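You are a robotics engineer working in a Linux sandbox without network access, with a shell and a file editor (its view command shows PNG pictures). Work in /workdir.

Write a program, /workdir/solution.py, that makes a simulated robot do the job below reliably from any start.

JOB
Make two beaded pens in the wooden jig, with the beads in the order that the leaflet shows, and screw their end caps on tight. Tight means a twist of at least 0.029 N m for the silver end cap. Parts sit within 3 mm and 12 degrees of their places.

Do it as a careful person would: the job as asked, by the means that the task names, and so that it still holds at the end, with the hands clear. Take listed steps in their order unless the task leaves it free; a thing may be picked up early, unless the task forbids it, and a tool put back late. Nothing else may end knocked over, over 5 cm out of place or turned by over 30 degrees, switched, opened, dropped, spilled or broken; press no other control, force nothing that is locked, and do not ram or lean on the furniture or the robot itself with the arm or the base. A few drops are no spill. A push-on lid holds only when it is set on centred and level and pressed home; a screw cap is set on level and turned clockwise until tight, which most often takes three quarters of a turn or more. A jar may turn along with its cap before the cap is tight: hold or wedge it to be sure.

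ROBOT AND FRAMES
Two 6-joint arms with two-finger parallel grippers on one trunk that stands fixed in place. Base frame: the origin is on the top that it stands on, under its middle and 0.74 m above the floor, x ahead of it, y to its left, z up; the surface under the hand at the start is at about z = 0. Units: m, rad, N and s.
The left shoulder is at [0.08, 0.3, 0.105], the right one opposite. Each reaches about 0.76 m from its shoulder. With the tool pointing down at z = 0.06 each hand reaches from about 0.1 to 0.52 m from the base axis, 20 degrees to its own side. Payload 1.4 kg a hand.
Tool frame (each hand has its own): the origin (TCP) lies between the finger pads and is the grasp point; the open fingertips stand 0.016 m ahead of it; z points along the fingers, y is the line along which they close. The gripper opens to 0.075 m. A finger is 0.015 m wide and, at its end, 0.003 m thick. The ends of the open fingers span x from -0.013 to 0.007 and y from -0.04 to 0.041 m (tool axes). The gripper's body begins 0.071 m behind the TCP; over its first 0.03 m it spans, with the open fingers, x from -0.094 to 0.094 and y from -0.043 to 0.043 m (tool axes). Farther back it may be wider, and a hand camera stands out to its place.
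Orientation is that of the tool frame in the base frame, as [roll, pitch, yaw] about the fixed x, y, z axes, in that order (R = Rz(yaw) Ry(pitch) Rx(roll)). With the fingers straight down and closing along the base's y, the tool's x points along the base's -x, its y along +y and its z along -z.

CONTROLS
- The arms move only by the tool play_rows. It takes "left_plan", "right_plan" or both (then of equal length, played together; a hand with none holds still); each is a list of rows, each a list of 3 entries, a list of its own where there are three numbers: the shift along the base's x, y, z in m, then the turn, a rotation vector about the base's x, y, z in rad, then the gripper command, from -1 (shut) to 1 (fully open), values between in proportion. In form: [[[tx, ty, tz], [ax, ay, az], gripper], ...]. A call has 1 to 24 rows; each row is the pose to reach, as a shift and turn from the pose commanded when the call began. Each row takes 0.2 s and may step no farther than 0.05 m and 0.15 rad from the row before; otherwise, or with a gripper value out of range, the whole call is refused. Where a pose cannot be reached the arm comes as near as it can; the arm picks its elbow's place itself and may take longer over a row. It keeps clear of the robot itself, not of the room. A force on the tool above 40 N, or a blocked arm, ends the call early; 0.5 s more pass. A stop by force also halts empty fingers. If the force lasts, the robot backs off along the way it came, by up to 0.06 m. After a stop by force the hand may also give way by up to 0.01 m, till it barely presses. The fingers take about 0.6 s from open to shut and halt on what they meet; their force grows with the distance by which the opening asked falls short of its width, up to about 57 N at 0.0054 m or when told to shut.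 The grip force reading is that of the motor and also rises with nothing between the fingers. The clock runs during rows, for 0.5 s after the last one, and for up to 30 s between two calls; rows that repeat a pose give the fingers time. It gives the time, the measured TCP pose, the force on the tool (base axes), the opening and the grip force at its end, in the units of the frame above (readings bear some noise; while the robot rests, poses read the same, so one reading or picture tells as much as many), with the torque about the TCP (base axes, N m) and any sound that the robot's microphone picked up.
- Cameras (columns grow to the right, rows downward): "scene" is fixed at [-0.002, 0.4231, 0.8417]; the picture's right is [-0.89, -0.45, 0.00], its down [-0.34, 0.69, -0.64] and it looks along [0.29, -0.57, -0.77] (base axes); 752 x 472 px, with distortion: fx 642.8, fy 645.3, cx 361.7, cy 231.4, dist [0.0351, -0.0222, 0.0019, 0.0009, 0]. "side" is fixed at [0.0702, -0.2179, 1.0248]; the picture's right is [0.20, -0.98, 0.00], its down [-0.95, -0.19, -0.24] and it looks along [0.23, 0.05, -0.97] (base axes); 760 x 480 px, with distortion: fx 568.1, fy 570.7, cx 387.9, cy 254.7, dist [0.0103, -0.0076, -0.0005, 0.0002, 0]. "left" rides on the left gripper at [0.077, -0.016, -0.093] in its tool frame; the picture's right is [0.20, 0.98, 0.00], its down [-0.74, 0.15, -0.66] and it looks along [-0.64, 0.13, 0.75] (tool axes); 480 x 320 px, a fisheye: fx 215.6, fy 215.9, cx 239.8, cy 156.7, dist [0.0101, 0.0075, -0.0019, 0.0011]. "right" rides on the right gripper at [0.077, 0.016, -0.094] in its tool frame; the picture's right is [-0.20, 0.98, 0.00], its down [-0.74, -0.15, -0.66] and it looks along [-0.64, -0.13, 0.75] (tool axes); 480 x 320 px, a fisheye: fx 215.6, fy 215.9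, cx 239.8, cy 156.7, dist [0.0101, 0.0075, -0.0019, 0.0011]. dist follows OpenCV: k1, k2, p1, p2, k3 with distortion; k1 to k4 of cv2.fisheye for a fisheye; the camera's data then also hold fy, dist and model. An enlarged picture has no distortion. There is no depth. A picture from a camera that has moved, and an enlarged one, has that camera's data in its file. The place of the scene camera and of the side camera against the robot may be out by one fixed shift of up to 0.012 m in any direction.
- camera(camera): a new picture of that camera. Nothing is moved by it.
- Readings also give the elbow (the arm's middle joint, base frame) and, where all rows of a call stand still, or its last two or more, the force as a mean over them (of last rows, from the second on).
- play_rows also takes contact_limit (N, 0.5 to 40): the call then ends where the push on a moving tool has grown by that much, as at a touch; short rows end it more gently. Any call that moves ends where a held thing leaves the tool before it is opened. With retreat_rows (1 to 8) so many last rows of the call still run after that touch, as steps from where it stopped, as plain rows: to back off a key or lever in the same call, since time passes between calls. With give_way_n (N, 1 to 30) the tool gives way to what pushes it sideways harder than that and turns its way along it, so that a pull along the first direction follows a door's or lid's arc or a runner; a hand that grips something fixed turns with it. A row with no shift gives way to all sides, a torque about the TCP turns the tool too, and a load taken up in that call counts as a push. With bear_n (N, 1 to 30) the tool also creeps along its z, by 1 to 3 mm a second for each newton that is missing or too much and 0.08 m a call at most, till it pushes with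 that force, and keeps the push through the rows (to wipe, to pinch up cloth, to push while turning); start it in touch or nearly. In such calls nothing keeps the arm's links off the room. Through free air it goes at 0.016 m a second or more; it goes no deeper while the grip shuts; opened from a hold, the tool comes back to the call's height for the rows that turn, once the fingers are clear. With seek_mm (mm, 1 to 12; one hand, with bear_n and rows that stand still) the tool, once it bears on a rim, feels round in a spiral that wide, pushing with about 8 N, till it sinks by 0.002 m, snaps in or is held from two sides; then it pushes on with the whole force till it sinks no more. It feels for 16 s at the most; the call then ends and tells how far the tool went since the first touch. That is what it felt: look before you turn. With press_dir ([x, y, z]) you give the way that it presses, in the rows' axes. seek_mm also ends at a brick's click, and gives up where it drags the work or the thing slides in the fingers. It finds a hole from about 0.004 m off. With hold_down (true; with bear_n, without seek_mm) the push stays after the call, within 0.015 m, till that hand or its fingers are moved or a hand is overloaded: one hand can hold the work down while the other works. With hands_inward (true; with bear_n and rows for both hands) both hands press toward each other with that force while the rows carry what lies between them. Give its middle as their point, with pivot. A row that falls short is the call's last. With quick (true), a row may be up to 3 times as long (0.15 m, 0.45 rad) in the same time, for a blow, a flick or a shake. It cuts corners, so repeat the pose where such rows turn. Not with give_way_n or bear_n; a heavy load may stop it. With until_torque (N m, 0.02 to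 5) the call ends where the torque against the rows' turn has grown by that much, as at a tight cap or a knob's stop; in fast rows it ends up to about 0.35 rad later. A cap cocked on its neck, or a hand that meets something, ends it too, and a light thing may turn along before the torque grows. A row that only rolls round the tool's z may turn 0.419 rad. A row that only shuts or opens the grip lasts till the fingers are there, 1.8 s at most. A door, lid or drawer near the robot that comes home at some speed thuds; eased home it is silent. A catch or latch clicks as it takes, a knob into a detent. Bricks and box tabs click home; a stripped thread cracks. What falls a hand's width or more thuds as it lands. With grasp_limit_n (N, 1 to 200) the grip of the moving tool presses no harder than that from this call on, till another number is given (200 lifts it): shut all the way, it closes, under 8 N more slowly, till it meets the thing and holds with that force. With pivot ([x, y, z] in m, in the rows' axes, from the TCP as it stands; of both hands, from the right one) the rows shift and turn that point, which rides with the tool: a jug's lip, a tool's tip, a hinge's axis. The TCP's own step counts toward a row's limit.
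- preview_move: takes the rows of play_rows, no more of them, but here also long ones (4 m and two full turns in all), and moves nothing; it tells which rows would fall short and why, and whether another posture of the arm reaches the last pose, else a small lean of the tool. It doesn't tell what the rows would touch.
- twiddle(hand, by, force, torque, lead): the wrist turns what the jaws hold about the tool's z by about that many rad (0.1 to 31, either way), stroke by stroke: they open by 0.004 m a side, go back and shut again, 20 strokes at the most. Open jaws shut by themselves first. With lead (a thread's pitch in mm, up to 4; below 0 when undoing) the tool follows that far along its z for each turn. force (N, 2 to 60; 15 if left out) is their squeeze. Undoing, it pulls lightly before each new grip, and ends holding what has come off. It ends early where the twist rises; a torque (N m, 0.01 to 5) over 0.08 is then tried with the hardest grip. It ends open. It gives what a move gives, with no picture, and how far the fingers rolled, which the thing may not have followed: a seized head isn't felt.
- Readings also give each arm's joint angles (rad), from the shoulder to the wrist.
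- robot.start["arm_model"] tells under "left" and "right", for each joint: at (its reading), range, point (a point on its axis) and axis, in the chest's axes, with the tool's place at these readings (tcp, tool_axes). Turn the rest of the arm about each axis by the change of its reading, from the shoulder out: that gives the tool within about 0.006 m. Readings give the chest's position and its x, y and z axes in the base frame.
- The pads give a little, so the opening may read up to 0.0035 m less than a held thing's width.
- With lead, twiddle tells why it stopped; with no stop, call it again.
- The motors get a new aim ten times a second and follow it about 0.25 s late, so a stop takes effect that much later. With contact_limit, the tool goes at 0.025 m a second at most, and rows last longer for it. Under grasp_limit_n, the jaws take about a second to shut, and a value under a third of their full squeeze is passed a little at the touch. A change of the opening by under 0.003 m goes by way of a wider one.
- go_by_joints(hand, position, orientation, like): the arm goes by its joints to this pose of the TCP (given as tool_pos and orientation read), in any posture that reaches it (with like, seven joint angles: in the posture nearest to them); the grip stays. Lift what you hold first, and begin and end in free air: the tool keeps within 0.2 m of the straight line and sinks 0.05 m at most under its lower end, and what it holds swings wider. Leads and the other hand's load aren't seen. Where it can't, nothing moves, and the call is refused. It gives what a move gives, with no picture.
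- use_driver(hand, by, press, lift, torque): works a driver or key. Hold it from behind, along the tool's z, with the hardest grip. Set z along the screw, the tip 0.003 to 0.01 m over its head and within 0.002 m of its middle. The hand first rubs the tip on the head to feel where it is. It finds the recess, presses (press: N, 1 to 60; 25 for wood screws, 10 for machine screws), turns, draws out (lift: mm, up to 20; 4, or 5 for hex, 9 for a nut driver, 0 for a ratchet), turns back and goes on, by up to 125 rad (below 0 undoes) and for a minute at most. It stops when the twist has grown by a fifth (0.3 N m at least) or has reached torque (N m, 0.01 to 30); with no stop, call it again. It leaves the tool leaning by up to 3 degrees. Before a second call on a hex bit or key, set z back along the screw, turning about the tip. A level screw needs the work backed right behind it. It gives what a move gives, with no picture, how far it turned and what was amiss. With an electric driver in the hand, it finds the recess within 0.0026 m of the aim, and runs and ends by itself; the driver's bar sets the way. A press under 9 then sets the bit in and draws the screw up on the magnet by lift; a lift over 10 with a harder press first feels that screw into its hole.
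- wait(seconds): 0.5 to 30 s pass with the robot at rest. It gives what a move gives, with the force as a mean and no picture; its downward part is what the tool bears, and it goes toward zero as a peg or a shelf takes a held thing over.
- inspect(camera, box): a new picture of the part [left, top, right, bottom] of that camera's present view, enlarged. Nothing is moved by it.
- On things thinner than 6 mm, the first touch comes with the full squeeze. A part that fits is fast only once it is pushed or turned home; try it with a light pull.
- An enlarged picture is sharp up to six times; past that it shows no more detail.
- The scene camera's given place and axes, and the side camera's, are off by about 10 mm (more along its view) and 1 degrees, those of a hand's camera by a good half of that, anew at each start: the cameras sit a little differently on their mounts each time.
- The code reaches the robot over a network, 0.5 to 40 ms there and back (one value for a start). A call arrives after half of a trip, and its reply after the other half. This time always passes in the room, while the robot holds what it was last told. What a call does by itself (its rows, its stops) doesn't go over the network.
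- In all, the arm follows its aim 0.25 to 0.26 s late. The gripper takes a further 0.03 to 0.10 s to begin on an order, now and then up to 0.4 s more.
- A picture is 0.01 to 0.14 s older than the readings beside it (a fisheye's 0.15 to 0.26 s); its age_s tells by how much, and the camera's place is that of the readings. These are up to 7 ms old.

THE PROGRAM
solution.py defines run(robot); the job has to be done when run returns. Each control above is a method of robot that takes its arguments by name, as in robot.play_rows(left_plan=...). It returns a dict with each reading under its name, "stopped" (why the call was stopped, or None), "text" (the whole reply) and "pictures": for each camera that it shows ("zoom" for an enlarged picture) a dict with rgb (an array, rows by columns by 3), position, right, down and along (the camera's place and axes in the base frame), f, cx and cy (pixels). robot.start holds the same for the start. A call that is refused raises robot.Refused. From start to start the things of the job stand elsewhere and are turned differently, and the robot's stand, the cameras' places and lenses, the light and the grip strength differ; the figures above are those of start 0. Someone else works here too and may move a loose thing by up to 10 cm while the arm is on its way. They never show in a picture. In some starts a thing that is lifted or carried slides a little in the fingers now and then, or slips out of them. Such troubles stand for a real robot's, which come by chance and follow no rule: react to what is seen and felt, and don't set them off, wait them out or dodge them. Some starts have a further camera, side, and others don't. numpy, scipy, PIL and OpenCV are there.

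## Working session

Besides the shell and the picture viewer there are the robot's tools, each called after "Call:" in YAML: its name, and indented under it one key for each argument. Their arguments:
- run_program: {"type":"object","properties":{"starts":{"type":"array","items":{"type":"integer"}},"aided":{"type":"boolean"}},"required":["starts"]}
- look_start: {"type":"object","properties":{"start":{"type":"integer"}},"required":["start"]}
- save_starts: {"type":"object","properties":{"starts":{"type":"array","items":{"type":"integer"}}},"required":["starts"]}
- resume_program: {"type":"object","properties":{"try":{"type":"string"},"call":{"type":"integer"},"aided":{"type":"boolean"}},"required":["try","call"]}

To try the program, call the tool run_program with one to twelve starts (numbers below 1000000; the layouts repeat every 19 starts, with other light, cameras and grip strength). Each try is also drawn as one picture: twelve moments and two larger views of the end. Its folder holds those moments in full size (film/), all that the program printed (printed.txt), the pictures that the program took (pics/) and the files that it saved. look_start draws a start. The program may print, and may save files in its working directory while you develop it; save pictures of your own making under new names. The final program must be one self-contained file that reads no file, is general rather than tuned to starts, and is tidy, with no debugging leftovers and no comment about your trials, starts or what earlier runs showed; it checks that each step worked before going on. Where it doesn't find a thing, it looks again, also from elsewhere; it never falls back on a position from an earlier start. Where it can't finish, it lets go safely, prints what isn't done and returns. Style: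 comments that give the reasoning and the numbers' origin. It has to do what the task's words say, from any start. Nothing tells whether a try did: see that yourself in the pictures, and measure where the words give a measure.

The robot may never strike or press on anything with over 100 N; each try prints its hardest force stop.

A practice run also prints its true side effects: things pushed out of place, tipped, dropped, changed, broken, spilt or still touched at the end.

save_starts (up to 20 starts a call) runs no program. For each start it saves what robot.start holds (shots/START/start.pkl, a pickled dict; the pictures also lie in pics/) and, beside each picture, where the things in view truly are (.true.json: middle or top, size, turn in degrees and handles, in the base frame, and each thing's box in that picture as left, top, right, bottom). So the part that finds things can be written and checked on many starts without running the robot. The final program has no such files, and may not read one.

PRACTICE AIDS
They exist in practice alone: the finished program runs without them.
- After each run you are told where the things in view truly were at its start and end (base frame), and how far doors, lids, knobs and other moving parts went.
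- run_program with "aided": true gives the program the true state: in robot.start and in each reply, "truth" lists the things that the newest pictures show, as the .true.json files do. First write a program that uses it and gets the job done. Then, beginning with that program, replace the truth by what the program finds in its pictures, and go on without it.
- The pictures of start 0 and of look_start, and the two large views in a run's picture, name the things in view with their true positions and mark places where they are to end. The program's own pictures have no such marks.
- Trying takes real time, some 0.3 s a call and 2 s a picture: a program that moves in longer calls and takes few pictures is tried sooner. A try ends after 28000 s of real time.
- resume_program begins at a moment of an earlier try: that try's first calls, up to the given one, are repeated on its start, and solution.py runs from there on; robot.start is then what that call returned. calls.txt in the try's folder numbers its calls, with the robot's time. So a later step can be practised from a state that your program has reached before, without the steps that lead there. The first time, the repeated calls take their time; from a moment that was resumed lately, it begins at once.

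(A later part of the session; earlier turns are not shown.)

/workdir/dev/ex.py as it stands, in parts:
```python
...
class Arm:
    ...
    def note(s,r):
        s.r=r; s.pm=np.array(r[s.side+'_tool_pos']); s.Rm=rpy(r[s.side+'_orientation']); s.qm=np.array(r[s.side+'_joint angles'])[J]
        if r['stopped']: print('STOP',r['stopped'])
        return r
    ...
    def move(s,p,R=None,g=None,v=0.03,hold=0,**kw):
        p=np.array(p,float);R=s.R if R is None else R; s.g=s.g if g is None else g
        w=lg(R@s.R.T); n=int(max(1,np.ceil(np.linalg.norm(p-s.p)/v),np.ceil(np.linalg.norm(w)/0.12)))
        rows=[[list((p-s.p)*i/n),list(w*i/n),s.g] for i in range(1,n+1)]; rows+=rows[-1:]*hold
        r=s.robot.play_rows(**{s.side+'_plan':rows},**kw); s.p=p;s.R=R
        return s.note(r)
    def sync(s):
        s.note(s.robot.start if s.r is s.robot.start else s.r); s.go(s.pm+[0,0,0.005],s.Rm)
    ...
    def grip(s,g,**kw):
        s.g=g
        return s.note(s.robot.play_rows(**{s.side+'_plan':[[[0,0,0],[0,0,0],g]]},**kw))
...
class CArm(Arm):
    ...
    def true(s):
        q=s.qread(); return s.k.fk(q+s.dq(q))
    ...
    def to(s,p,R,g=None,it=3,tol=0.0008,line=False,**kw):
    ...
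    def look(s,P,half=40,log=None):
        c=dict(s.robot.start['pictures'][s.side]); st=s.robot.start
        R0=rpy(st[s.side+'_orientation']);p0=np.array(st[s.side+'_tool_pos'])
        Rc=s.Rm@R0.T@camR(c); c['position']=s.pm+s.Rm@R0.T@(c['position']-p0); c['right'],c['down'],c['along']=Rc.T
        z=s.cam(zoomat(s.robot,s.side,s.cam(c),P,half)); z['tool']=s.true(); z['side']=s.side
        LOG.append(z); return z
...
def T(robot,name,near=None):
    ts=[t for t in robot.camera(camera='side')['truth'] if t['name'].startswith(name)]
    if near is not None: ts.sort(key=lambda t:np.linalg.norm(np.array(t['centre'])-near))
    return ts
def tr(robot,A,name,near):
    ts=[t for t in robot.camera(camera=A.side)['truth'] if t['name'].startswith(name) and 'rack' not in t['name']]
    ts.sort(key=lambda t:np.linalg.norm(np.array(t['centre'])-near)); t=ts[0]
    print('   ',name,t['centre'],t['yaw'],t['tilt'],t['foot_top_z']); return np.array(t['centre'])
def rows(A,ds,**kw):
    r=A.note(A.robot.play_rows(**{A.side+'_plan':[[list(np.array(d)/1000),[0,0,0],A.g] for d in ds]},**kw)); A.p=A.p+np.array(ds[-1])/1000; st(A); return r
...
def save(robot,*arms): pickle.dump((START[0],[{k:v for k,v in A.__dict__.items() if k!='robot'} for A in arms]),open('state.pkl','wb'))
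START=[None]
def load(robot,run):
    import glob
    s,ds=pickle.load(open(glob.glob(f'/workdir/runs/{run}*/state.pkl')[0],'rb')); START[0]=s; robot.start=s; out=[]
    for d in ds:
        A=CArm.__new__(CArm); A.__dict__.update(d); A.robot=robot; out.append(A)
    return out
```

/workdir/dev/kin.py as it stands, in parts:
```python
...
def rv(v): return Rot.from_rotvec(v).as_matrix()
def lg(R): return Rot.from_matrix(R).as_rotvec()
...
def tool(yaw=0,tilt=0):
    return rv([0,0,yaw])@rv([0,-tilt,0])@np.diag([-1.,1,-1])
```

```bash
cd /workdir; cat solution.py; cat dev/an1.py; cat dev/rect.py; cat dev/mont.py
```

```text
import sys,pickle; sys.path.insert(0,'/workdir/dev')
from ex import *
def run(robot):
    START[0]=robot.start
    L=CArm(robot,'left');R=CArm(robot,'right')
    L.sync();R.sync()
    P=np.array([0.417,0.09,0.075]); Rt=tool(np.radians(5-30),0.8)
    L.to(P-Rt[:,2]*0.15,Rt,g=-0.2,it=0)
    L.to(P-Rt[:,2]*0.005,Rt,line=True)
    L.grip(-1,grasp_limit_n=25)
    L.move(L.p+[0,0,0.07],v=0.01)
    H=np.array([0.3255,-0.0505,0.04]); Rt=tool(np.radians(-28),0.8)
    L.to(H+[0,0,0.095],Rt); c=tr(robot,L,'pen',H)
    off=c-L.true()[0]; print('off',off)
    R.to([0.26,-0.16,0.10],tool(1.0,0.6),g=1,it=0)
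    L.to(H+[0,0,0.0765-0.006]-off,Rt,line=True,v=0.01); c=tr(robot,L,'pen',H); R.look(H,40); L.look(H,40)
    rows(L,[[0,0,-3],[0,0,-6],[0,0,-9]]); c=tr(robot,L,'pen',H); R.look(H,40)
    for a in (0,60,120):
        d=np.array([np.sin(np.radians(a)),np.cos(np.radians(a)),0])
        rows(L,[d*k for k in (2,4,2,0,-2,-4,-2,0)]); c=tr(robot,L,'pen',H)
    R.look(H,40)
    save(robot,L,R)
import sys,pickle,json; sys.path.insert(0,'/workdir/dev')
from ex import *
from scipy.optimize import least_squares
np.set_printoptions(precision=1,suppress=True,linewidth=170)
T=[t for t in json.load(open('shots/0/pics/000_side.true.json'))['things'] if 'bead' in t['name']]
L0=np.array([t['centre'] for t in T]); 
for i,t in enumerate(T): L0[i,2]=np.mean(t['foot_top_z'])
def masks(rgb):
    h,s,v=[x.astype(float) for x in cv2.split(cv2.cvtColor(rgb,cv2.COLOR_RGB2HSV))]
    return {'pur':(h>115)&(h<145)&(s>70),'pin':((h>150)|(h<2))&(s>70),'yel':(h>20)&(h<35)&(s>165)&(v>50),'bla':(s<60)|(v<45)}
def obs(p):
    M=masks(p['rgb']); out=[]
    for i,t in enumerate(T):
        if t['name'][:3]=='bla': continue
        u=proj(p,L0[i]); d=np.linalg.norm(L0[i]-p['position']); r=t['size'][0]/2/d*p['f']
        m=M[t['name'][:3]].astype(np.uint8); cs,_=cv2.findContours(m,0,1)
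        best=None
        for c in cs:
            c=cv2.convexHull(c); a=cv2.moments(c)
            if not 0.45<(a['m00']+cv2.arcLength(c,1)/2)/(np.pi*r*r)<2.5 or a['m00']<6: continue
            x=np.array([a['m10'],a['m01']])/a['m00']
            if c.min()<2 or c[:,0,0].max()>477 or c[:,0,1].max()>p['rgb'].shape[0]-3: continue
            if np.linalg.norm(x-u)<p['f']*0.13 and (best is None or np.linalg.norm(x-u)<np.linalg.norm(best-u)): best=x
        if best is not None: out.append((i,best))
    return out
def moved(p,R,t):
    c=dict(p); c['position']=t
    c['right'],c['down'],c['along']=R.T
    return c
def camR(p): return Rot.from_matrix(np.c_[p['right'],p['down'],p['along']]).as_matrix()
for run in ('007_start0','007_start19'):
  s,log=pickle.load(open(f'runs/{run}/log.pkl','rb'))
  for side in('left','right'):
    k=Kin(s,side); D=[]
    for c,p,r in log:
        if c==side and p.get('model')=='fisheye':
            q=np.array(r[side+'_joint angles'])[J]; pf,Rf,Jm,P=k.fk(q,True); D.append((p,obs(p),q,np.array(r[side+'_tool_pos']),rpy(r[side+'_orientation']),Jm,P,r['qc']))
    def model(x,d):
        p,o,q,pt,Rt,Jm,P,qc=d
        # gravity torque proxies
        cg=pt+Rt@[-0.04,0,-0.12]; g=np.array([0,0,-1.])
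        tau=np.array([Jm[3:,j]@np.cross(cg-P[j],g) for j in range(6)])
        dq=x[:6]+x[6:12]*tau+x[18:24]*np.sign(qc-q)
        tw=Jm@dq; Rn=rv(tw[3:]); 
        pc=pt+tw[:3]+Rn@(p['position']-pt)+Rt@x[12:15]; Rc=Rn@rv(Rt@x[15:18])@camR(p)
        return moved(p,Rc,pc),tw
    for name,sg in (('mount only',[1e-6]*12+[.01]*3+[.1]*3+[1e-6]*6),('offs',[.05]*6+[1e-6]*6+[.006]*3+[.02]*3+[1e-6]*6),('offs+flex',[.05]*6+[.3]*6+[.006]*3+[.02]*3+[1e-6]*6),('+lash',[.05]*6+[.3]*6+[.006]*3+[.02]*3+[.02]*6)):
        def res(x):
            L=L0+x[24:].reshape(-1,3)
            return np.concatenate([(proj(model(x,d)[0],L[[i for i,_ in d[1]]])-np.array([u for _,u in d[1]])).ravel() for d in D if d[1]]+[x[:24]/sg*.5,x[24:]/0.0004*.5])
        so=least_squares(res,np.zeros(24+L0.size),loss='soft_l1',x_scale=np.r_[sg,np.ones(L0.size)*4e-4]); e=so.fun[:-len(so.x)]
        print(run,side,name,len(e)//2,'med|e| px %.2f 90%% %.2f'%(np.median(abs(e)),np.percentile(abs(e),90)),'off',so.x[:6]*1000,'flex',so.x[6:12]*1000,'mnt',so.x[12:18]*1000,'lash',so.x[18:24]*1000)
    print(np.array([model(so.x,d)[1]*1000 for d in D[:4]]))
import sys,pickle; sys.path.insert(0,'/workdir/dev')
from ex import *
def rect(c,P,a,b,ra,rb,s,step=10,gain=1.0):
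    A=np.arange(ra[0],ra[1],1/s);B=np.arange(rb[0],rb[1],1/s)
    G=np.array(P)+(A[None,:,None]*np.array(a)+B[:,None,None]*np.array(b))/1000
    uv=proj(c,G).astype(np.float32); im=cv2.remap(np.ascontiguousarray(c['rgb'][...,::-1]),uv[...,0],uv[...,1],cv2.INTER_CUBIC)
    im=(255*(im/255.)**(1/gain)).astype(np.uint8); o=im.copy()
    for x in range(int(np.ceil(ra[0]/step))*step,ra[1],step): cv2.line(o,(int((x-ra[0])*s),0),(int((x-ra[0])*s),9999),(0,255,0) if x else (0,0,255),1)
    for y in range(int(np.ceil(rb[0]/step))*step,rb[1],step): cv2.line(o,(0,int((y-rb[0])*s)),(9999,int((y-rb[0])*s)),(0,255,0) if y else (0,0,255),1)
    return cv2.addWeighted(im,0.7,o,0.3,0)
def side(c,P):
    d=np.array(P)-c['position']; a=np.cross(d,[0,0,1.]); return a/np.linalg.norm(a),[0,0,-1.]
def hs(ims):
    H=max(i.shape[0] for i in ims); return np.hstack([np.pad(i,((0,H-i.shape[0]),(0,6),(0,0))) for i in ims])
if __name__=='__main__':
    s,L=pickle.load(open('runs/009_start0/log.pkl','rb'))
    Rt=tool(0.3,0);P=[0.26,-0.0911,0.1489]
    ims=[rect(L[0],P,Rt[:,0],Rt[:,2],(-100,30),(-120,25),4,10,1.6),rect(L[1],P,Rt[:,0],Rt[:,2],(-130,110),(-290,25),2,20,1.6)]
    Rt=tool(1.9,0);P=[0.2602,-0.0899,0.1491]
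    ims+=[rect(L[2],P,Rt[:,1],Rt[:,2],(-60,60),(-120,25),4,10,1.6)]
    cv2.imwrite('tmp/a.png',hs(ims))
    ims=[rect(L[4],[0.335,-0.12,0.04],[0,-1,0],[-1,0,0],(-12,12),(-12,12),16,2),rect(L[5],[0.335,-0.04,0.04],[0,-1,0],[-1,0,0],(-12,12),(-12,12),16,2),rect(L[6],[0.335,-0.08,0.04],[0,-1,0],[-1,0,0],(-100,100),(-40,40),4,10)]
    P=[0.305,0.002,0.092]; c=L[17]
    im2=[rect(c,P,*side(c,P),(-12,12),(-25,5),16,2,1.5)]
    P=[0.417,0.09,0.08]; c=L[13]; im2+=[rect(c,P,*side(c,P),(-15,15),(-85,45),4,5,1.5)]
    P=[0.4162+0.003,0.089,0.08]; c=L[14]; im2+=[rect(c,P,*side(c,P),(-12,12),(-20,10),16,2,1.5)]
    P=[0.2413,0.001,0.1686]+tool(1.7,1.3)[:,2]*0.016; c=L[12]; im2+=[rect(c,P,*side(c,P),(-12,12),(-15,15),16,2,1.2)]
    a=hs(ims);b=hs(im2);W=max(a.shape[1],b.shape[1])
    cv2.imwrite('tmp/b.png',np.vstack([np.pad(x,((0,0),(0,W-x.shape[1]),(0,0))) for x in (a,b)]))
import sys,cv2,numpy as np,glob
# usage: mont.py run cols height idx...
run=sorted(glob.glob(f'/workdir/runs/{sys.argv[1]}*'))[0]; cols=int(sys.argv[2]); H=int(sys.argv[3])
fs=sorted(glob.glob(run+'/pics/*.png')); fs=[f for f in fs if '/000_' not in f]
fs.sort(key=lambda f:int(f.split('/')[-1].split('_')[0]))
import os
if os.environ.get('Z'): fs=[f for f in fs if 'zoom' in f]
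if len(sys.argv)>4:
    sel=[]
    for a in sys.argv[4:]:
        if ':' in a: i,j=a.split(':'); sel+=fs[int(i or 0):int(j) if j else None]
        else: sel+=[f for f in fs if int(f.split('/')[-1].split('_')[0])==int(a)]
    fs=sel
ims=[]
for f in fs:
    im=cv2.imread(f); im=cv2.resize(im,(round(im.shape[1]*H/im.shape[0]),H),interpolation=cv2.INTER_AREA); cv2.putText(im,f.split('/')[-1][:-4],(3,15),0,0.5,(0,255,255),1); ims.append(im)
rows=[np.hstack(ims[i:i+cols]) for i in range(0,len(ims),cols)]; W=max(r.shape[1] for r in rows)
cv2.imwrite('/workdir/tmp/m.png',np.vstack([np.pad(r,((0,0),(0,W-r.shape[1]),(0,0))) for r in rows]))
```

View /workdir/start0/pics/000_side.png

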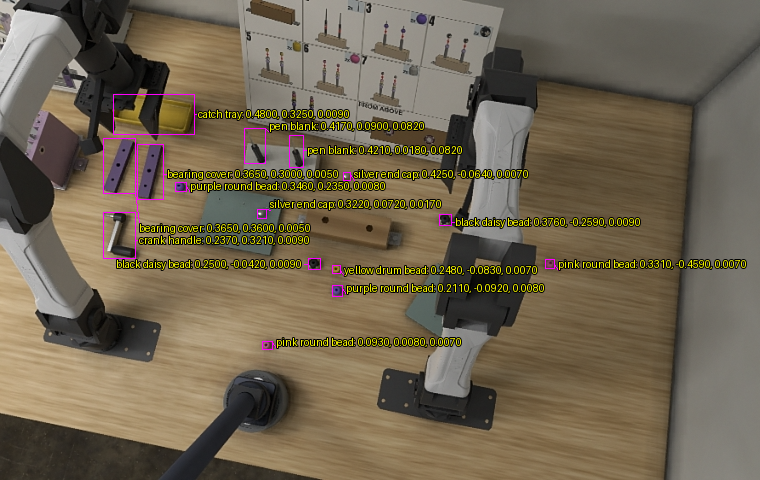

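View /workdir/start0/pics/000_scene.png

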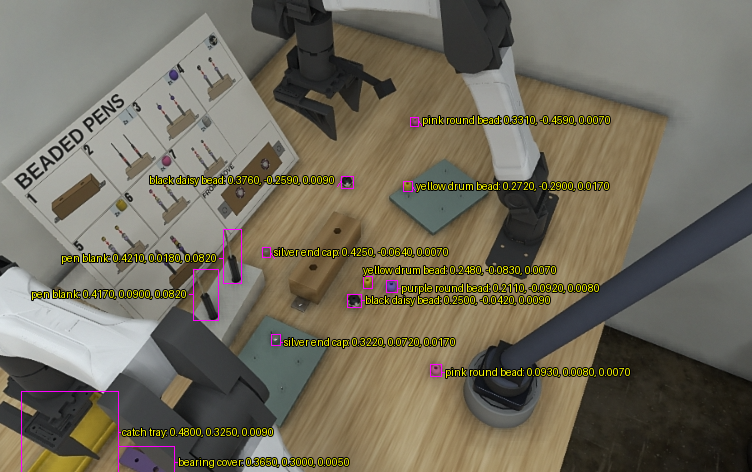

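```bash
cd /workdir; python3 -c "
import json
for t in json.load(open('shots/0/pics/000_side.true.json'))['things']: print({k:v for k,v in t.items() if k!='box'})
"; cat runs/013_start0/printed.txt | cut -c1-250
```

```text
{'name': 'pen blank', 'centre': [0.417, 0.09, 0.082], 'size': [0.013, 0.011, 0.153], 'yaw': -85.0, 'tilt': 1, 'foot_top_z': [0.005, 0.158]}
{'name': 'purple round bead', 'centre': [0.346, 0.235, 0.008], 'size': [0.019, 0.019, 0.015], 'yaw': 160.0, 'tilt': 0, 'foot_top_z': [0.0, 0.015]}
{'name': 'black daisy bead', 'centre': [0.25, -0.042, 0.009], 'size': [0.022, 0.022, 0.018], 'yaw': -87.0, 'tilt': 0, 'foot_top_z': [0.0, 0.018]}
{'name': 'yellow drum bead', 'centre': [0.248, -0.083, 0.007], 'size': [0.016, 0.016, 0.014], 'yaw': 98.0, 'tilt': 0, 'foot_top_z': [0.0, 0.014]}
{'name': 'pink round bead', 'centre': [0.093, 0.008, 0.007], 'size': [0.017, 0.017, 0.013], 'yaw': 30.0, 'tilt': 0, 'foot_top_z': [0.0, 0.013]}
{'name': 'pen blank', 'centre': [0.421, 0.018, 0.082], 'size': [0.013, 0.011, 0.153], 'yaw': -85.0, 'tilt': 1, 'foot_top_z': [0.005, 0.158]}
{'name': 'purple round bead', 'centre': [0.211, -0.092, 0.008], 'size': [0.019, 0.019, 0.015], 'yaw': 100.0, 'tilt': 0, 'foot_top_z': [0.0, 0.015]}
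{'name': 'black daisy bead', 'centre': [0.376, -0.259, 0.009], 'size': [0.022, 0.022, 0.018], 'yaw': -11.0, 'tilt': 0, 'foot_top_z': [0.0, 0.018]}
{'name': 'yellow drum bead', 'centre': [0.272, -0.29, 0.017], 'size': [0.016, 0.016, 0.014], 'yaw': 130.0, 'tilt': 0, 'foot_top_z': [0.01, 0.024]}
{'name': 'pink round bead', 'centre': [0.331, -0.459, 0.007], 'size': [0.017, 0.017, 0.013], 'yaw': 139.0, 'tilt': 0, 'foot_top_z': [0.0, 0.013]}
{'name': 'silver end cap', 'centre': [0.322, 0.072, 0.017], 'size': [0.013, 0.013, 0.013], 'yaw': -45.0, 'tilt': 0, 'foot_top_z': [0.01, 0.023]}
{'name': 'silver end cap', 'centre': [0.425, -0.064, 0.007], 'size': [0.013, 0.013, 0.013], 'yaw': 18.0, 'tilt': 0, 'foot_top_z': [0.0, 0.013]}
{'name': 'bearing cover', 'centre': [0.365, 0.3, 0.005], 'size': [0.022, 0.104, 0.01], 'yaw': -87.0, 'tilt': 0, 'foot_top_z': [0.0, 0.01]}
{'name': 'bearing cover', 'centre': [0.365, 0.36, 0.005], 'size': [0.022, 0.104, 0.01], 'yaw': -93.0, 'tilt': 0, 'foot_top_z': [0.0, 0.01]}
{'name': 'catch tray', 'centre': [0.48, 0.325, 0.009], 'size': [0.145, 0.058, 0.018], 'yaw': -90.0, 'tilt': 0, 'foot_top_z': [0.0, 0.018]}
{'name': 'crank handle', 'centre': [0.237, 0.321, 0.009], 'size': [0.076, 0.018, 0.078], 'yaw': -90.0, 'tilt': 90, 'foot_top_z': [0.0, 0.018]}
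left at [319.8 136.8 181.2] err [0.3 1.3 1.7] [2.5, -0.4, 1.0] 0.0297
left at [415.   90.7  79.6] err [ 1.3 -0.8  1.1] [1.0, -0.7, 0.4] 0.0297
left at [325.6 -51.  135.6] err [ 0.1 -0.5  0.6] [-1.6, 2.7, -1.4] 0.0098
    pen [0.321, -0.049, 0.135] -87.0 1 [0.059, 0.212]
off [-0.00464525  0.00195952 -0.00063094]
right at [ 261.3 -161.4  102.9] err [ 1.3 -1.4  2.9] [0.3, -0.3, -0.1] 0.0748
left at [329.8 -52.8 111.7] err [-0.4 -0.4  0.5] [-0.1, -0.2, 0.8] 0.0098
    pen [0.325, -0.052, 0.112] -87.0 1 [0.035, 0.188]
[331.8 -52.5 106.3] [ 0.2  0.9 -9. ] [-0.9, -0.2, 3.4] [0.02, 0.09, 0.02] 0.0098 []
    pen [0.327, -0.052, 0.107] -87.0 2 [0.03, 0.184]
[334.  -53.8 106.4] [-1.9  2.2 -9.3] [0.2, 0.1, 2.3] [0.07, 0.03, 0.0] 0.0098 []
    pen [0.33, -0.053, 0.107] -87.0 4 [0.03, 0.184]
[333.8 -54.3 106.5] [-1.7  2.7 -9.4] [0.0, -0.1, 1.7] [0.04, 0.04, -0.02] 0.0098 []
    pen [0.33, -0.053, 0.107] -87.0 4 [0.03, 0.184]
[333.9 -54.3 106.4] [-1.8  2.7 -9.3] [0.4, 1.5, 2.5] [0.03, 0.08, 0.0] 0.0098 []
    pen [0.33, -0.053, 0.107] -87.0 4 [0.03, 0.184]
```

```bash
cd /workdir; tail -5 runs/013_start0/calls.txt | cut -c1-200; cat > solution.py <<'E'
import sys,pickle; sys.path.insert(0,'/workdir/dev')
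from ex import *
def run(robot):
    L,R=load(robot,'013'); H=np.array([0.3255,-0.0505,0.04])
    rows(L,[[0,0,5],[0,0,10],[-2,1,14]]); tr(robot,L,'pen',H)
    rows(L,[[0,0,0]]*3,bear_n=6,seek_mm=3,press_dir=[0,0,-1]); tr(robot,L,'pen',H); R.look(H,40)
E
```

```text
26 24.0 s play_rows
27 24.0 s camera
28 26.1 s play_rows
29 26.1 s camera
30 26.1 s inspect
```

Call:
resume_program:
  try: "013_start0"
  call: 30
  aided: true

```text
start 0: the program ran to its end; ended at 34 s after 5 calls; force stops 0; side effects: pen blank is still touched; picture: runs/014_start0/film.png
truly, at the start (base frame, m): pen blank middle [0.417, 0.09, 0.082], turned -85.0 degrees; purple round bead middle [0.346, 0.235, 0.008], turned 160.0 degrees; black daisy bead middle [0.25, -0.042, 0.009], turned -87.0 degrees; yellow drum bead middle [0.248, -0.083, 0.007], turned 98.0 degrees; pink round bead middle [0.093, 0.008, 0.007], turned 30.0 degrees; pen blank middle [0.421, 0.018, 0.082], turned -85.0 degrees; purple round bead middle [0.211, -0.092, 0.008], turned 100.0 degrees; black daisy bead middle [0.376, -0.259, 0.009], turned -11.0 degrees; yellow drum bead middle [0.272, -0.29, 0.017], turned 130.0 degrees; pink round bead middle [0.331, -0.459, 0.007], turned 139.0 degrees; silver end cap middle [0.322, 0.072, 0.017], turned -45.0 degrees; silver end cap middle [0.425, -0.064, 0.007], turned 18.0 degrees; bearing cover middle [0.365, 0.3, 0.005], turned -87.0 degrees; bearing cover middle [0.365, 0.36, 0.005], turned -93.0 degrees; catch tray middle [0.48, 0.325, 0.009], turned -90.0 degrees; crank handle middle [0.237, 0.321, 0.009], turned -90.0 degrees
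truly, at the end (base frame, m): pen blank middle [0.338, -0.057, 0.101], turned -90.0 degrees; purple round bead middle [0.346, 0.235, 0.008], turned 160.0 degrees; black daisy bead middle [0.25, -0.042, 0.009], turned -87.0 degrees; yellow drum bead middle [0.248, -0.083, 0.007], turned 98.0 degrees; pink round bead middle [0.093, 0.008, 0.007], turned 30.0 degrees; pen blank middle [0.421, 0.021, 0.082], turned -84.0 degrees; purple round bead middle [0.211, -0.092, 0.008], turned 100.0 degrees; black daisy bead middle [0.376, -0.259, 0.009], turned -11.0 degrees; yellow drum bead middle [0.272, -0.29, 0.017], turned 130.0 degrees; pink round bead middle [0.331, -0.459, 0.007], turned 139.0 degrees; silver end cap middle [0.322, 0.072, 0.017], turned -45.0 degrees; silver end cap middle [0.425, -0.064, 0.007], turned 18.0 degrees; pen blank rack middle [0.417, 0.055, 0.02], turned -84.0 degrees; bead board middle [0.216, -0.304, 0.008], turned -112.0 degrees; bead board middle [0.305, 0.11, 0.008], turned -90.0 degrees; leaflet middle [0.588, -0.069, 0.133], turned -92.0 degrees
[332.6 -53.2 109.8] [-2.5  2.6  1.5] [-0.1, 1.0, -1.5] [-0.06, -0.04, -0.01] 0.0098 []
    pen [0.329, -0.051, 0.11] -87.0 5 [0.033, 0.187]
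STOP stopped in row 3 (left hand): it sank and bears again, or is held from two sides; the commanded pose is now the measured one
[340.7 -58.9 100.2] [-10.4   8.3  10.2] [-0.2, 0.2, 0.5] [0.05, -0.02, -0.04] 0.0098 ['the left tool went since the first touch: [0.0053, -0.0039, -0.0057]', 'stopped in row 3 (left hand): it sank and bears again, or is held from two sides; the commanded pose is now the measured one']
    pen [0.338, -0.057, 0.101] -90.0 14 [0.025, 0.177]
```

```bash
cd /workdir; cat >> dev/ex.py <<'E'
def path(A,poses,**kw):
    r=A.note(A.robot.play_rows(**{A.side+'_plan':[[list(p-A.p),list(lg(R@A.R.T)),A.g] for p,R in poses]},**kw)); A.p,A.R=poses[-1]; return r
def tru(robot,A,name,near):
    ts=[t for t in robot.camera(camera=A.side)['truth'] if t['name'].startswith(name) and 'rack' not in t['name']]
    ts.sort(key=lambda t:np.linalg.norm(np.array(t['centre'])-near)); return ts[0]
E
cat > solution.py <<'E'
import sys,pickle; sys.path.insert(0,'/workdir/dev')
from ex import *
def run(robot):
    START[0]=robot.start
    L=CArm(robot,'left');R=CArm(robot,'right')
    L.sync();R.sync()
    P=np.array([0.417,0.09,0.075]); Rt=tool(np.radians(5-30),0.8)
    L.to(P-Rt[:,2]*0.15,Rt,g=-0.2,it=0)
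    L.to(P-Rt[:,2]*0.009,Rt,line=True)
    L.grip(-1,grasp_limit_n=50)
    L.move(L.p+[0,0,0.07],v=0.01)
    H=np.array([0.325,-0.0505,0.04]); yaw=np.radians(-28); Rt=tool(yaw,0.8); f=np.array([np.cos(yaw),np.sin(yaw),0]); l=np.array([-f[1],f[0],0]); Z=np.array([0,0,1.])
    L.to(H+[0,0,0.095],Rt); c=tr(robot,L,'pen',H)
    p,Rr=L.true(); sh=Rr.T@(c-[0,0,0.0765-0.010]-p); print('shoulder',sh)
    R.to([0.26,-0.16,0.10],tool(1.0,0.6),g=1,it=0)
    rng=np.random.default_rng(0)
    al=0.17
    for k in range(8):
        s=1 if k%2==0 else -1
        e=rng.uniform(-1.2,1.2,2)/1000; Hh=H+e[0]*f+e[1]*l
        R1=tool(yaw,0.8-s*al)
        L.to(Hh+Z*0.014-R1@sh,R1,line=True,v=0.01,tol=0.0006)
        piv=L.p+L.R@sh; R0=L.R
        def pose(df,dz,a): Rn=rv(-l*s*a)@R0; return piv+f*s*df/1000+Z*dz/1000-Rn@sh,Rn
        def rep(tag):
            p,Rr=L.true(); q=(p+Rr@sh-H)*1000; t=tru(robot,L,'pen',H); print('  ',k,s,tag,'f %.1f l %.1f z %.1f'%(q@f,q@l,q[2]),t['tilt'],t['foot_top_z'][0],L.r['left_contact_force'])
        print('trial',k,(e*1000).round(1))
        path(L,[pose(0,-3,0),pose(0,-6,0),pose(-1,-9,0),pose(-3,-12,0),pose(-3,-15,0),pose(-3,-18,0)]); rep('down')
        path(L,[pose(-1,-18,0),pose(1,-18,0),pose(3,-18,0)]); rep('slide')
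        path(L,[pose(3-3*i/6,-18-i,al*i/6) for i in range(1,7)]); rep('straight')
        path(L,[pose(0,-24-3*i,al) for i in range(1,4)]); rep('push')
        if k==0: R.look(H,40)
        if k<7: path(L,[pose(0,-33+5*i,al) for i in range(1,9)])
    save(robot,L,R)
E
```

```text
(no output)
```

Call:
run_program:
  starts: [0]
  aided: true

```text
start 0: the program ran to its end; ended at 98 s after 114 calls; force stops 0; side effects: pen blank is still touched; picture: runs/015_start0/film.png
truly, at the start (base frame, m): pen blank middle [0.417, 0.09, 0.082], turned -85.0 degrees; purple round bead middle [0.346, 0.235, 0.008], turned 160.0 degrees; black daisy bead middle [0.25, -0.042, 0.009], turned -87.0 degrees; yellow drum bead middle [0.248, -0.083, 0.007], turned 98.0 degrees; pink round bead middle [0.093, 0.008, 0.007], turned 30.0 degrees; pen blank middle [0.421, 0.018, 0.082], turned -85.0 degrees; purple round bead middle [0.211, -0.092, 0.008], turned 100.0 degrees; black daisy bead middle [0.376, -0.259, 0.009], turned -11.0 degrees; yellow drum bead middle [0.272, -0.29, 0.017], turned 130.0 degrees; pink round bead middle [0.331, -0.459, 0.007], turned 139.0 degrees; silver end cap middle [0.322, 0.072, 0.017], turned -45.0 degrees; silver end cap middle [0.425, -0.064, 0.007], turned 18.0 degrees; bearing cover middle [0.365, 0.3, 0.005], turned -87.0 degrees; bearing cover middle [0.365, 0.36, 0.005], turned -93.0 degrees; catch tray middle [0.48, 0.325, 0.009], turned -90.0 degrees; crank handle middle [0.237, 0.321, 0.009], turned -90.0 degrees
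truly, at the end (base frame, m): pen blank middle [0.321, -0.051, 0.104], turned -95.0 degrees; purple round bead middle [0.346, 0.235, 0.008], turned 160.0 degrees; black daisy bead middle [0.25, -0.042, 0.009], turned -87.0 degrees; yellow drum bead middle [0.248, -0.083, 0.007], turned 98.0 degrees; pink round bead middle [0.093, 0.008, 0.007], turned 30.0 degrees; pen blank middle [0.421, 0.02, 0.082], turned -84.0 degrees; purple round bead middle [0.211, -0.092, 0.008], turned 100.0 degrees; black daisy bead middle [0.376, -0.259, 0.009], turned -11.0 degrees; yellow drum bead middle [0.272, -0.29, 0.017], turned 130.0 degrees; pink round bead middle [0.331, -0.459, 0.007], turned 139.0 degrees; silver end cap middle [0.322, 0.072, 0.017], turned -45.0 degrees; silver end cap middle [0.425, -0.064, 0.007], turned 18.0 degrees; pen blank rack middle [0.418, 0.055, 0.02], turned -84.0 degrees; bead board middle [0.216, -0.304, 0.008], turned -112.0 degrees; bead board middle [0.305, 0.11, 0.008], turned -90.0 degrees; leaflet middle [0.588, -0.069, 0.133], turned -92.0 degrees
, 3.3]
   0 1 slide f 1.0 l 0.4 z -0.7 10 0.029 [-0.8, 1.9, 0.2]
   0 1 straight f 1.7 l -0.3 z -0.3 1 0.03 [-2.0, 2.0, 4.5]
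   0 1 push f 8.2 l -0.4 z -1.3 5 0.03 [-2.1, 2.0, 8.1]
left at [312.7 -45.8 123.2] err [ 0.  -0.2  0.1] [1.1, -0.8, 0.8] 0.0099
trial 1 [-1.1 -1.2]
   1 -1 down f 5.4 l -2.6 z 7.1 4 0.035 [0.8, -0.9, 0.7]
   1 -1 slide f 4.8 l -1.6 z 5.1 5 0.032 [3.0, -2.0, 0.3]
   1 -1 straight f 5.7 l -0.9 z 2.9 4 0.033 [-0.1, 1.1, -0.5]
   1 -1 push f 6.6 l -1.2 z -1.3 4 0.029 [0.1, -1.1, 4.7]
left at [336.6 -56.1 123.4] err [ 0.3 -0.4  0.2] [0.4, -1.2, 0.0] 0.0099
trial 2 [0.8 1. ]
   2 1 down f 1.1 l 0.5 z 8.0 16 0.04 [0.0, 0.3, 6.4]
   2 1 slide f 1.8 l 1.1 z 7.7 16 0.04 [-2.2, 2.0, 2.9]
   2 1 straight f 14.0 l -1.7 z 7.6 16 0.04 [-0.6, 0.0, 6.7]
   2 1 push f 20.1 l -2.2 z 5.7 19 0.04 [-0.2, -0.5, 7.7]
left at [314.5 -44.2 122.2] err [-0.2  0.6 -0.9] [-0.1, 1.7, -1.5] 0.0099
trial 3 [0.3 0.6]
   3 -1 down f 6.0 l -0.9 z 10.6 14 0.04 [-1.3, -0.3, 1.7]
   3 -1 slide f 4.8 l -3.1 z 10.7 14 0.04 [-1.4, -0.5, 5.4]
   3 -1 straight f 4.5 l -0.9 z 4.8 23 0.039 [-2.1, 4.1, -0.8]
   3 -1 push f 4.6 l -0.8 z 4.5 23 0.039 [-0.7, -0.4, 3.5]
left at [336.1 -55.1 123.2] err [0.4 0.2 0. ] [-0.6, 0.9, -0.4] 0.0099
trial 4 [0.1 1. ]
   4 1 down f -2.2 l 2.2 z -2.6 34 0.038 [0.1, -0.6, 0.7]
   4 1 slide f -0.3 l 2.6 z -5.1 34 0.036 [-1.8, 2.8, -2.0]
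   4 1 straight f 5.9 l -0.2 z -4.4 30 0.034 [-0.7, -1.7, 4.5]
   4 1 push f 7.9 l -2.2 z -7.1 32 0.033 [-1.4, -1.1, 3.3]
left at [313.6 -46.5 122.8] err [-0.7  0.1 -0.3] [1.1, -0.1, -0.8] 0.0099
trial 5 [ 0.8 -1.2]
   5 -1 down f 3.7 l -3.1 z 8.6 24 0.041 [-0.2, 0.2, 0.3]
   5 -1 slide f -2.0 l -2.5 z 2.2 25 0.035 [1.1, -0.9, 0.1]
   5 -1 straight f -2.7 l -1.1 z 0.1 34 0.041 [-0.6, 1.9, -1.8]
   5 -1 push f -0.5 l -2.6 z -3.6 34 0.037 [0.0, 1.0, 0.0]
left at [336.3 -58.4 123.4] err [ 0.9 -0.8  0.2] [-0.2, -1.3, 0.4] 0.0099
trial 6 [ 0.9 -1.1]
   6 1 down f -1.4 l -2.0 z -2.3 44 0.046 [-0.1, -1.1, 0.9]
   6 1 slide f -0.4 l -0.8 z -4.8 44 0.043 [-1.4, 2.8, -0.7]
   6 1 straight f 4.6 l -2.5 z -8.9 34 0.031 [1.5, -2.7, 1.8]
   6 1 push f 8.7 l -3.1 z -11.2 36 0.031 [0.4, -0.9, 3.4]
left at [313.9 -45.7 123.2] err [-0.4  0.4  0.1] [-0.3, -0.4, -0.8] 0.0099
trial 7 [ 0.6 -0.8]
   7 -1 down f 3.7 l -1.4 z 7.7 28 0.042 [-0.1, -0.4, 1.7]
   7 -1 slide f -1.1 l -0.7 z 1.8 28 0.037 [1.1, -1.2, -0.2]
   7 -1 straight f -1.1 l -0.3 z -1.4 37 0.042 [-0.3, 1.6, 0.1]
   7 -1 push f -0.0 l -1.4 z -4.8 37 0.038 [0.6, 0.2, 0.3]
```

```bash
cd /workdir; head -12 runs/015_start0/printed.txt; python3 - <<'E'
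import cv2,glob,numpy as np
f=glob.glob('runs/015_start0/pics/*zoom.png')+glob.glob('runs/014_start0/pics/*zoom.png')+sorted(glob.glob('runs/013_start0/pics/*zoom.png'))[:1]
print(f)
ims=[cv2.imread(x)[::-1,::-1] for x in f]; cv2.imwrite('tmp/m.png',(255*(np.hstack(ims)/255.)**0.6).astype(np.uint8))
E
```

```text
left at [320.1 137.4 180.6] err [0.6 1.9 1.1] [3.0, -0.7, 2.2] 0.0297
left at [411.7  92.   82.7] err [ 0.5 -0.8  1.5] [-0.2, 0.1, 0.2] 0.0297
left at [325.  -51.2 135.6] err [ 0.  -0.7  0.6] [-0.2, 0.8, -0.8] 0.0099
    pen [0.325, -0.051, 0.132] -88.0 1 [0.055, 0.209]
shoulder [0.05017388 0.00030463 0.0490187 ]
right at [ 260.4 -160.5   99.8] err [ 0.4 -0.5 -0.2] [2.8, 0.7, 0.6] 0.0748
left at [335.  -56.9 123.6] err [-0.2 -0.1  0.4] [0.1, 1.5, -0.3] 0.0099
trial 0 [ 0.3 -0.6]
   0 1 down f 0.6 l 0.1 z -0.5 10 0.029 [0.9, -1.6, 3.3]
   0 1 slide f 1.0 l 0.4 z -0.7 10 0.029 [-0.8, 1.9, 0.2]
   0 1 straight f 1.7 l -0.3 z -0.3 1 0.03 [-2.0, 2.0, 4.5]
   0 1 push f 8.2 l -0.4 z -1.3 5 0.03 [-2.1, 2.0, 8.1]
['runs/015_start0/pics/030_zoom.png', 'runs/014_start0/pics/035_zoom.png', 'runs/014_start0/pics/042_zoom.png', 'runs/013_start0/pics/022_zoom.png']
```

View /workdir/tmp/m.png

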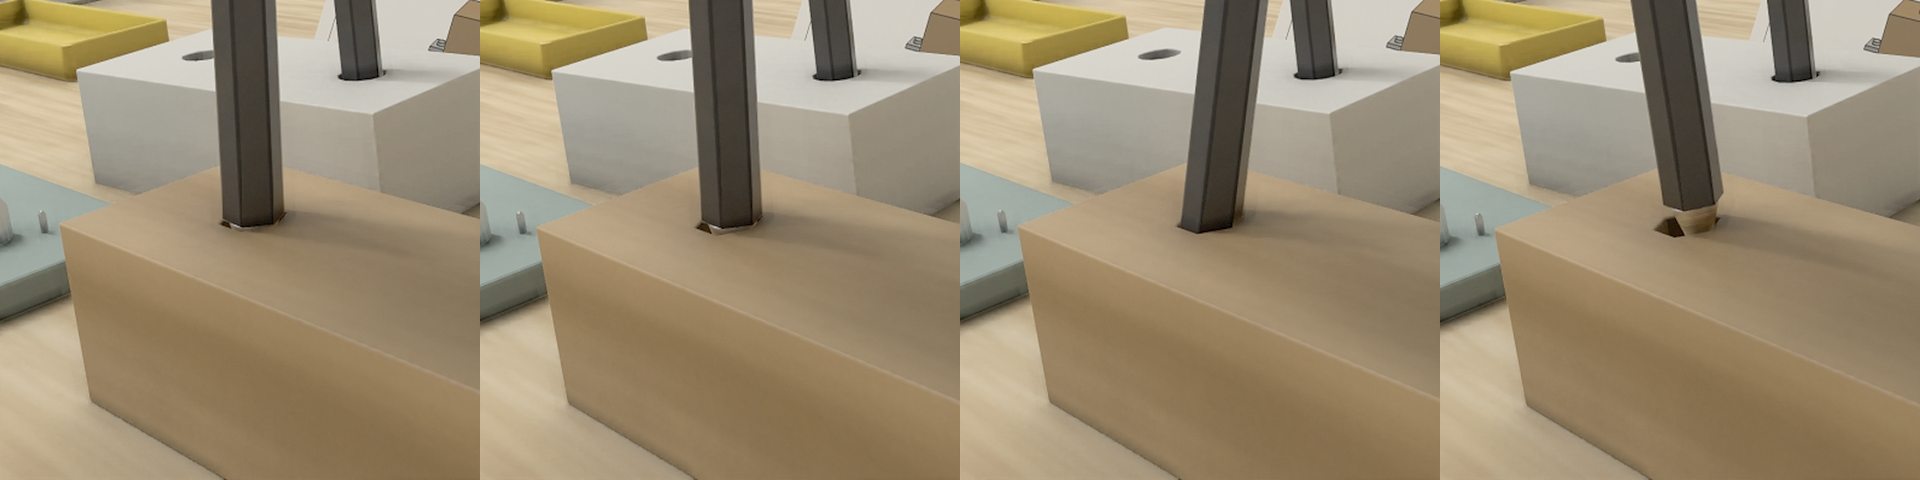

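```bash
cd /workdir; tail -4 runs/014_start0/calls.txt; cat > solution.py <<'E'
import sys,pickle; sys.path.insert(0,'/workdir/dev')
from ex import *
def run(robot):
    r=robot.start
    L,R=load(robot,'013'); H=np.array([0.3255,-0.0505,0.04])
    r=robot.wait(seconds=0.5); L.note(r); R.note(r); L.p,L.R=L.pm,L.Rm
    rows(L,[[-4,2,-1],[-8,4,-2],[-12,6,-3],[-16,8,-4]]); tr(robot,L,'pen',H)
    for i in range(5):
        rows(L,[[-1,0.5,-3],[-2,1,-6]]); tr(robot,L,'pen',H)
    R.look(H,40)
    save(robot,L,R)
E
```

```text
32 27.3 s camera
33 33.5 s play_rows
34 33.5 s camera
35 33.5 s inspect
```

Call:
resume_program:
  try: "014_start0"
  call: 35
  aided: true

```text
start 0: the program ran to its end; ended at 41 s after 14 calls; force stops 0; side effects: pen blank is still touched; picture: runs/016_start0/film.png
truly, at the start (base frame, m): pen blank middle [0.417, 0.09, 0.082], turned -85.0 degrees; purple round bead middle [0.346, 0.235, 0.008], turned 160.0 degrees; black daisy bead middle [0.25, -0.042, 0.009], turned -87.0 degrees; yellow drum bead middle [0.248, -0.083, 0.007], turned 98.0 degrees; pink round bead middle [0.093, 0.008, 0.007], turned 30.0 degrees; pen blank middle [0.421, 0.018, 0.082], turned -85.0 degrees; purple round bead middle [0.211, -0.092, 0.008], turned 100.0 degrees; black daisy bead middle [0.376, -0.259, 0.009], turned -11.0 degrees; yellow drum bead middle [0.272, -0.29, 0.017], turned 130.0 degrees; pink round bead middle [0.331, -0.459, 0.007], turned 139.0 degrees; silver end cap middle [0.322, 0.072, 0.017], turned -45.0 degrees; silver end cap middle [0.425, -0.064, 0.007], turned 18.0 degrees; bearing cover middle [0.365, 0.3, 0.005], turned -87.0 degrees; bearing cover middle [0.365, 0.36, 0.005], turned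 -93.0 degrees; catch tray middle [0.48, 0.325, 0.009], turned -90.0 degrees; crank handle middle [0.237, 0.321, 0.009], turned -90.0 degrees
truly, at the end (base frame, m): pen blank middle [0.324, -0.049, 0.084], turned -88.0 degrees; purple round bead middle [0.346, 0.235, 0.008], turned 160.0 degrees; black daisy bead middle [0.25, -0.042, 0.009], turned -87.0 degrees; yellow drum bead middle [0.248, -0.083, 0.007], turned 98.0 degrees; pink round bead middle [0.093, 0.008, 0.007], turned 30.0 degrees; pen blank middle [0.421, 0.021, 0.082], turned -84.0 degrees; purple round bead middle [0.211, -0.092, 0.008], turned 100.0 degrees; black daisy bead middle [0.376, -0.259, 0.009], turned -11.0 degrees; yellow drum bead middle [0.272, -0.29, 0.017], turned 130.0 degrees; pink round bead middle [0.331, -0.459, 0.007], turned 139.0 degrees; silver end cap middle [0.322, 0.072, 0.017], turned -45.0 degrees; silver end cap middle [0.425, -0.064, 0.007], turned 18.0 degrees; pen blank rack middle [0.417, 0.055, 0.02], turned -84.0 degrees; bead board middle [0.216, -0.304, 0.008], turned -112.0 degrees; bead board middle [0.305, 0.11, 0.008], turned -90.0 degrees; leaflet middle [0.588, -0.069, 0.133], turned -92.0 degrees
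[332.1 -55.4 101.1] [-7.4  4.  -4.8] [2.2, -3.3, 0.7] [0.02, -0.07, -0.02] 0.0097 []
    pen [0.33, -0.053, 0.101] -89.0 6 [0.024, 0.178]
[330.6 -54.7  98.8] [-7.9  4.2 -8.5] [3.1, -0.8, 0.4] [0.03, -0.08, -0.03] 0.0097 []
    pen [0.329, -0.052, 0.099] -89.0 4 [0.022, 0.176]
[329.9 -54.4  96.5] [ -9.2   4.9 -12.2] [1.9, -0.7, 1.4] [0.01, -0.07, -0.05] 0.0097 []
    pen [0.329, -0.052, 0.096] -89.0 4 [0.019, 0.173]
[329.  -54.3  94.3] [-10.3   5.8 -16. ] [1.2, -0.9, 2.4] [0.03, -0.09, -0.03] 0.0097 []
    pen [0.328, -0.051, 0.094] -88.0 3 [0.017, 0.171]
[328.  -53.8  91.4] [-11.2   6.3 -19.1] [1.9, -0.8, 2.9] [0.04, -0.11, -0.02] 0.0097 []
    pen [0.328, -0.051, 0.092] -88.0 3 [0.015, 0.168]
[324.7 -52.1  84.1] [-10.    5.7 -17.7] [2.5, -1.0, 1.3] [0.05, -0.06, -0.02] 0.0097 []
    pen [0.324, -0.049, 0.084] -88.0 1 [0.007, 0.161]
```

```bash
cd /workdir; cat >> dev/ex.py <<'E'
def pick(robot,A,name,near,yaw,tilt,force=15,back=0.010):
    t=tru(robot,A,name,near) if False else [t for t in T(robot,name,near)][0]
    P=np.array(t['centre']); P[2]=np.mean(t['foot_top_z']); Rt=tool(yaw,tilt)
    A.to(P+[0,0,0.10],Rt,g=0.2,it=0)
    A.to(P-Rt[:,2]*back+[0,0,0.02],Rt,line=True)
    A.to(P-Rt[:,2]*back,Rt,line=True,it=1)
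    A.grip(-1,grasp_limit_n=force); print('width',A.r[A.side+'_gripper_width'])
    A.move(A.p+[0,0,0.18],v=0.03)
def servo(robot,A,name,goal,n=3,ax=(1,1,1)):
    for i in range(n):
        c=tr(robot,A,name,goal); e=(goal-c)*ax
        if np.abs(e).max()<0.0007: break
        A.move(A.p+e*(1 if i else 0.9))
E
cat > solution.py <<'E'
import sys,pickle; sys.path.insert(0,'/workdir/dev')
from ex import *
def run(robot):
    L,R=load(robot,'016'); H=np.array([0.325,-0.05,0.04])
    rows(L,[[2,-1,-2],[4,-2,-4]]); tr(robot,L,'pen',H)
    L.p=L.p+(L.pm-L.p)*0; rows(L,[(L.pm-L.p)*500,(L.pm-L.p)*1000]); tr(robot,L,'pen',H)
    L.grip(-0.2); tr(robot,L,'pen',H)
    L.move(L.p-L.R[:,2]*0.12); c=tr(robot,L,'pen',H)
    L.to([0.25,0.07,0.22],tool(-1.1,1.0),g=1,it=0)
    R.move(R.p+[0,0,0.1])
    top=np.array([c[0],c[1],0.158])
    for name,near,h in (('purple',[0.211,-0.092,0],15),('black',[0.25,-0.042,0],18),('yellow',[0.248,-0.083,0],14),('pink',[0.331,-0.459,0],13)):
        yaw=0.75
        pick(robot,R,name,near,yaw if name!='pink' else -0.5,0.45)
        R.to(top+[0,0,0.035],tool(yaw,0.45),it=0)
        servo(robot,R,name,top+[0,0,0.003+h/2000]); L.look(top,40)
        rows(R,[[0,0,-3*i] for i in range(1,7)]); b=tr(robot,R,name,top); tr(robot,R,'pen',H); L.look(top,40)
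        R.grip(0.0); print(R.r['text'][-200:] if 'thud' in R.r['text'] else ''); tr(robot,R,name,top);tr(robot,R,'pen',H)
        R.move(R.p+[0,0,0.05])
    L.look(top-[0,0,0.04],80)
    save(robot,L,R)
E
```

```text
(no output)
```

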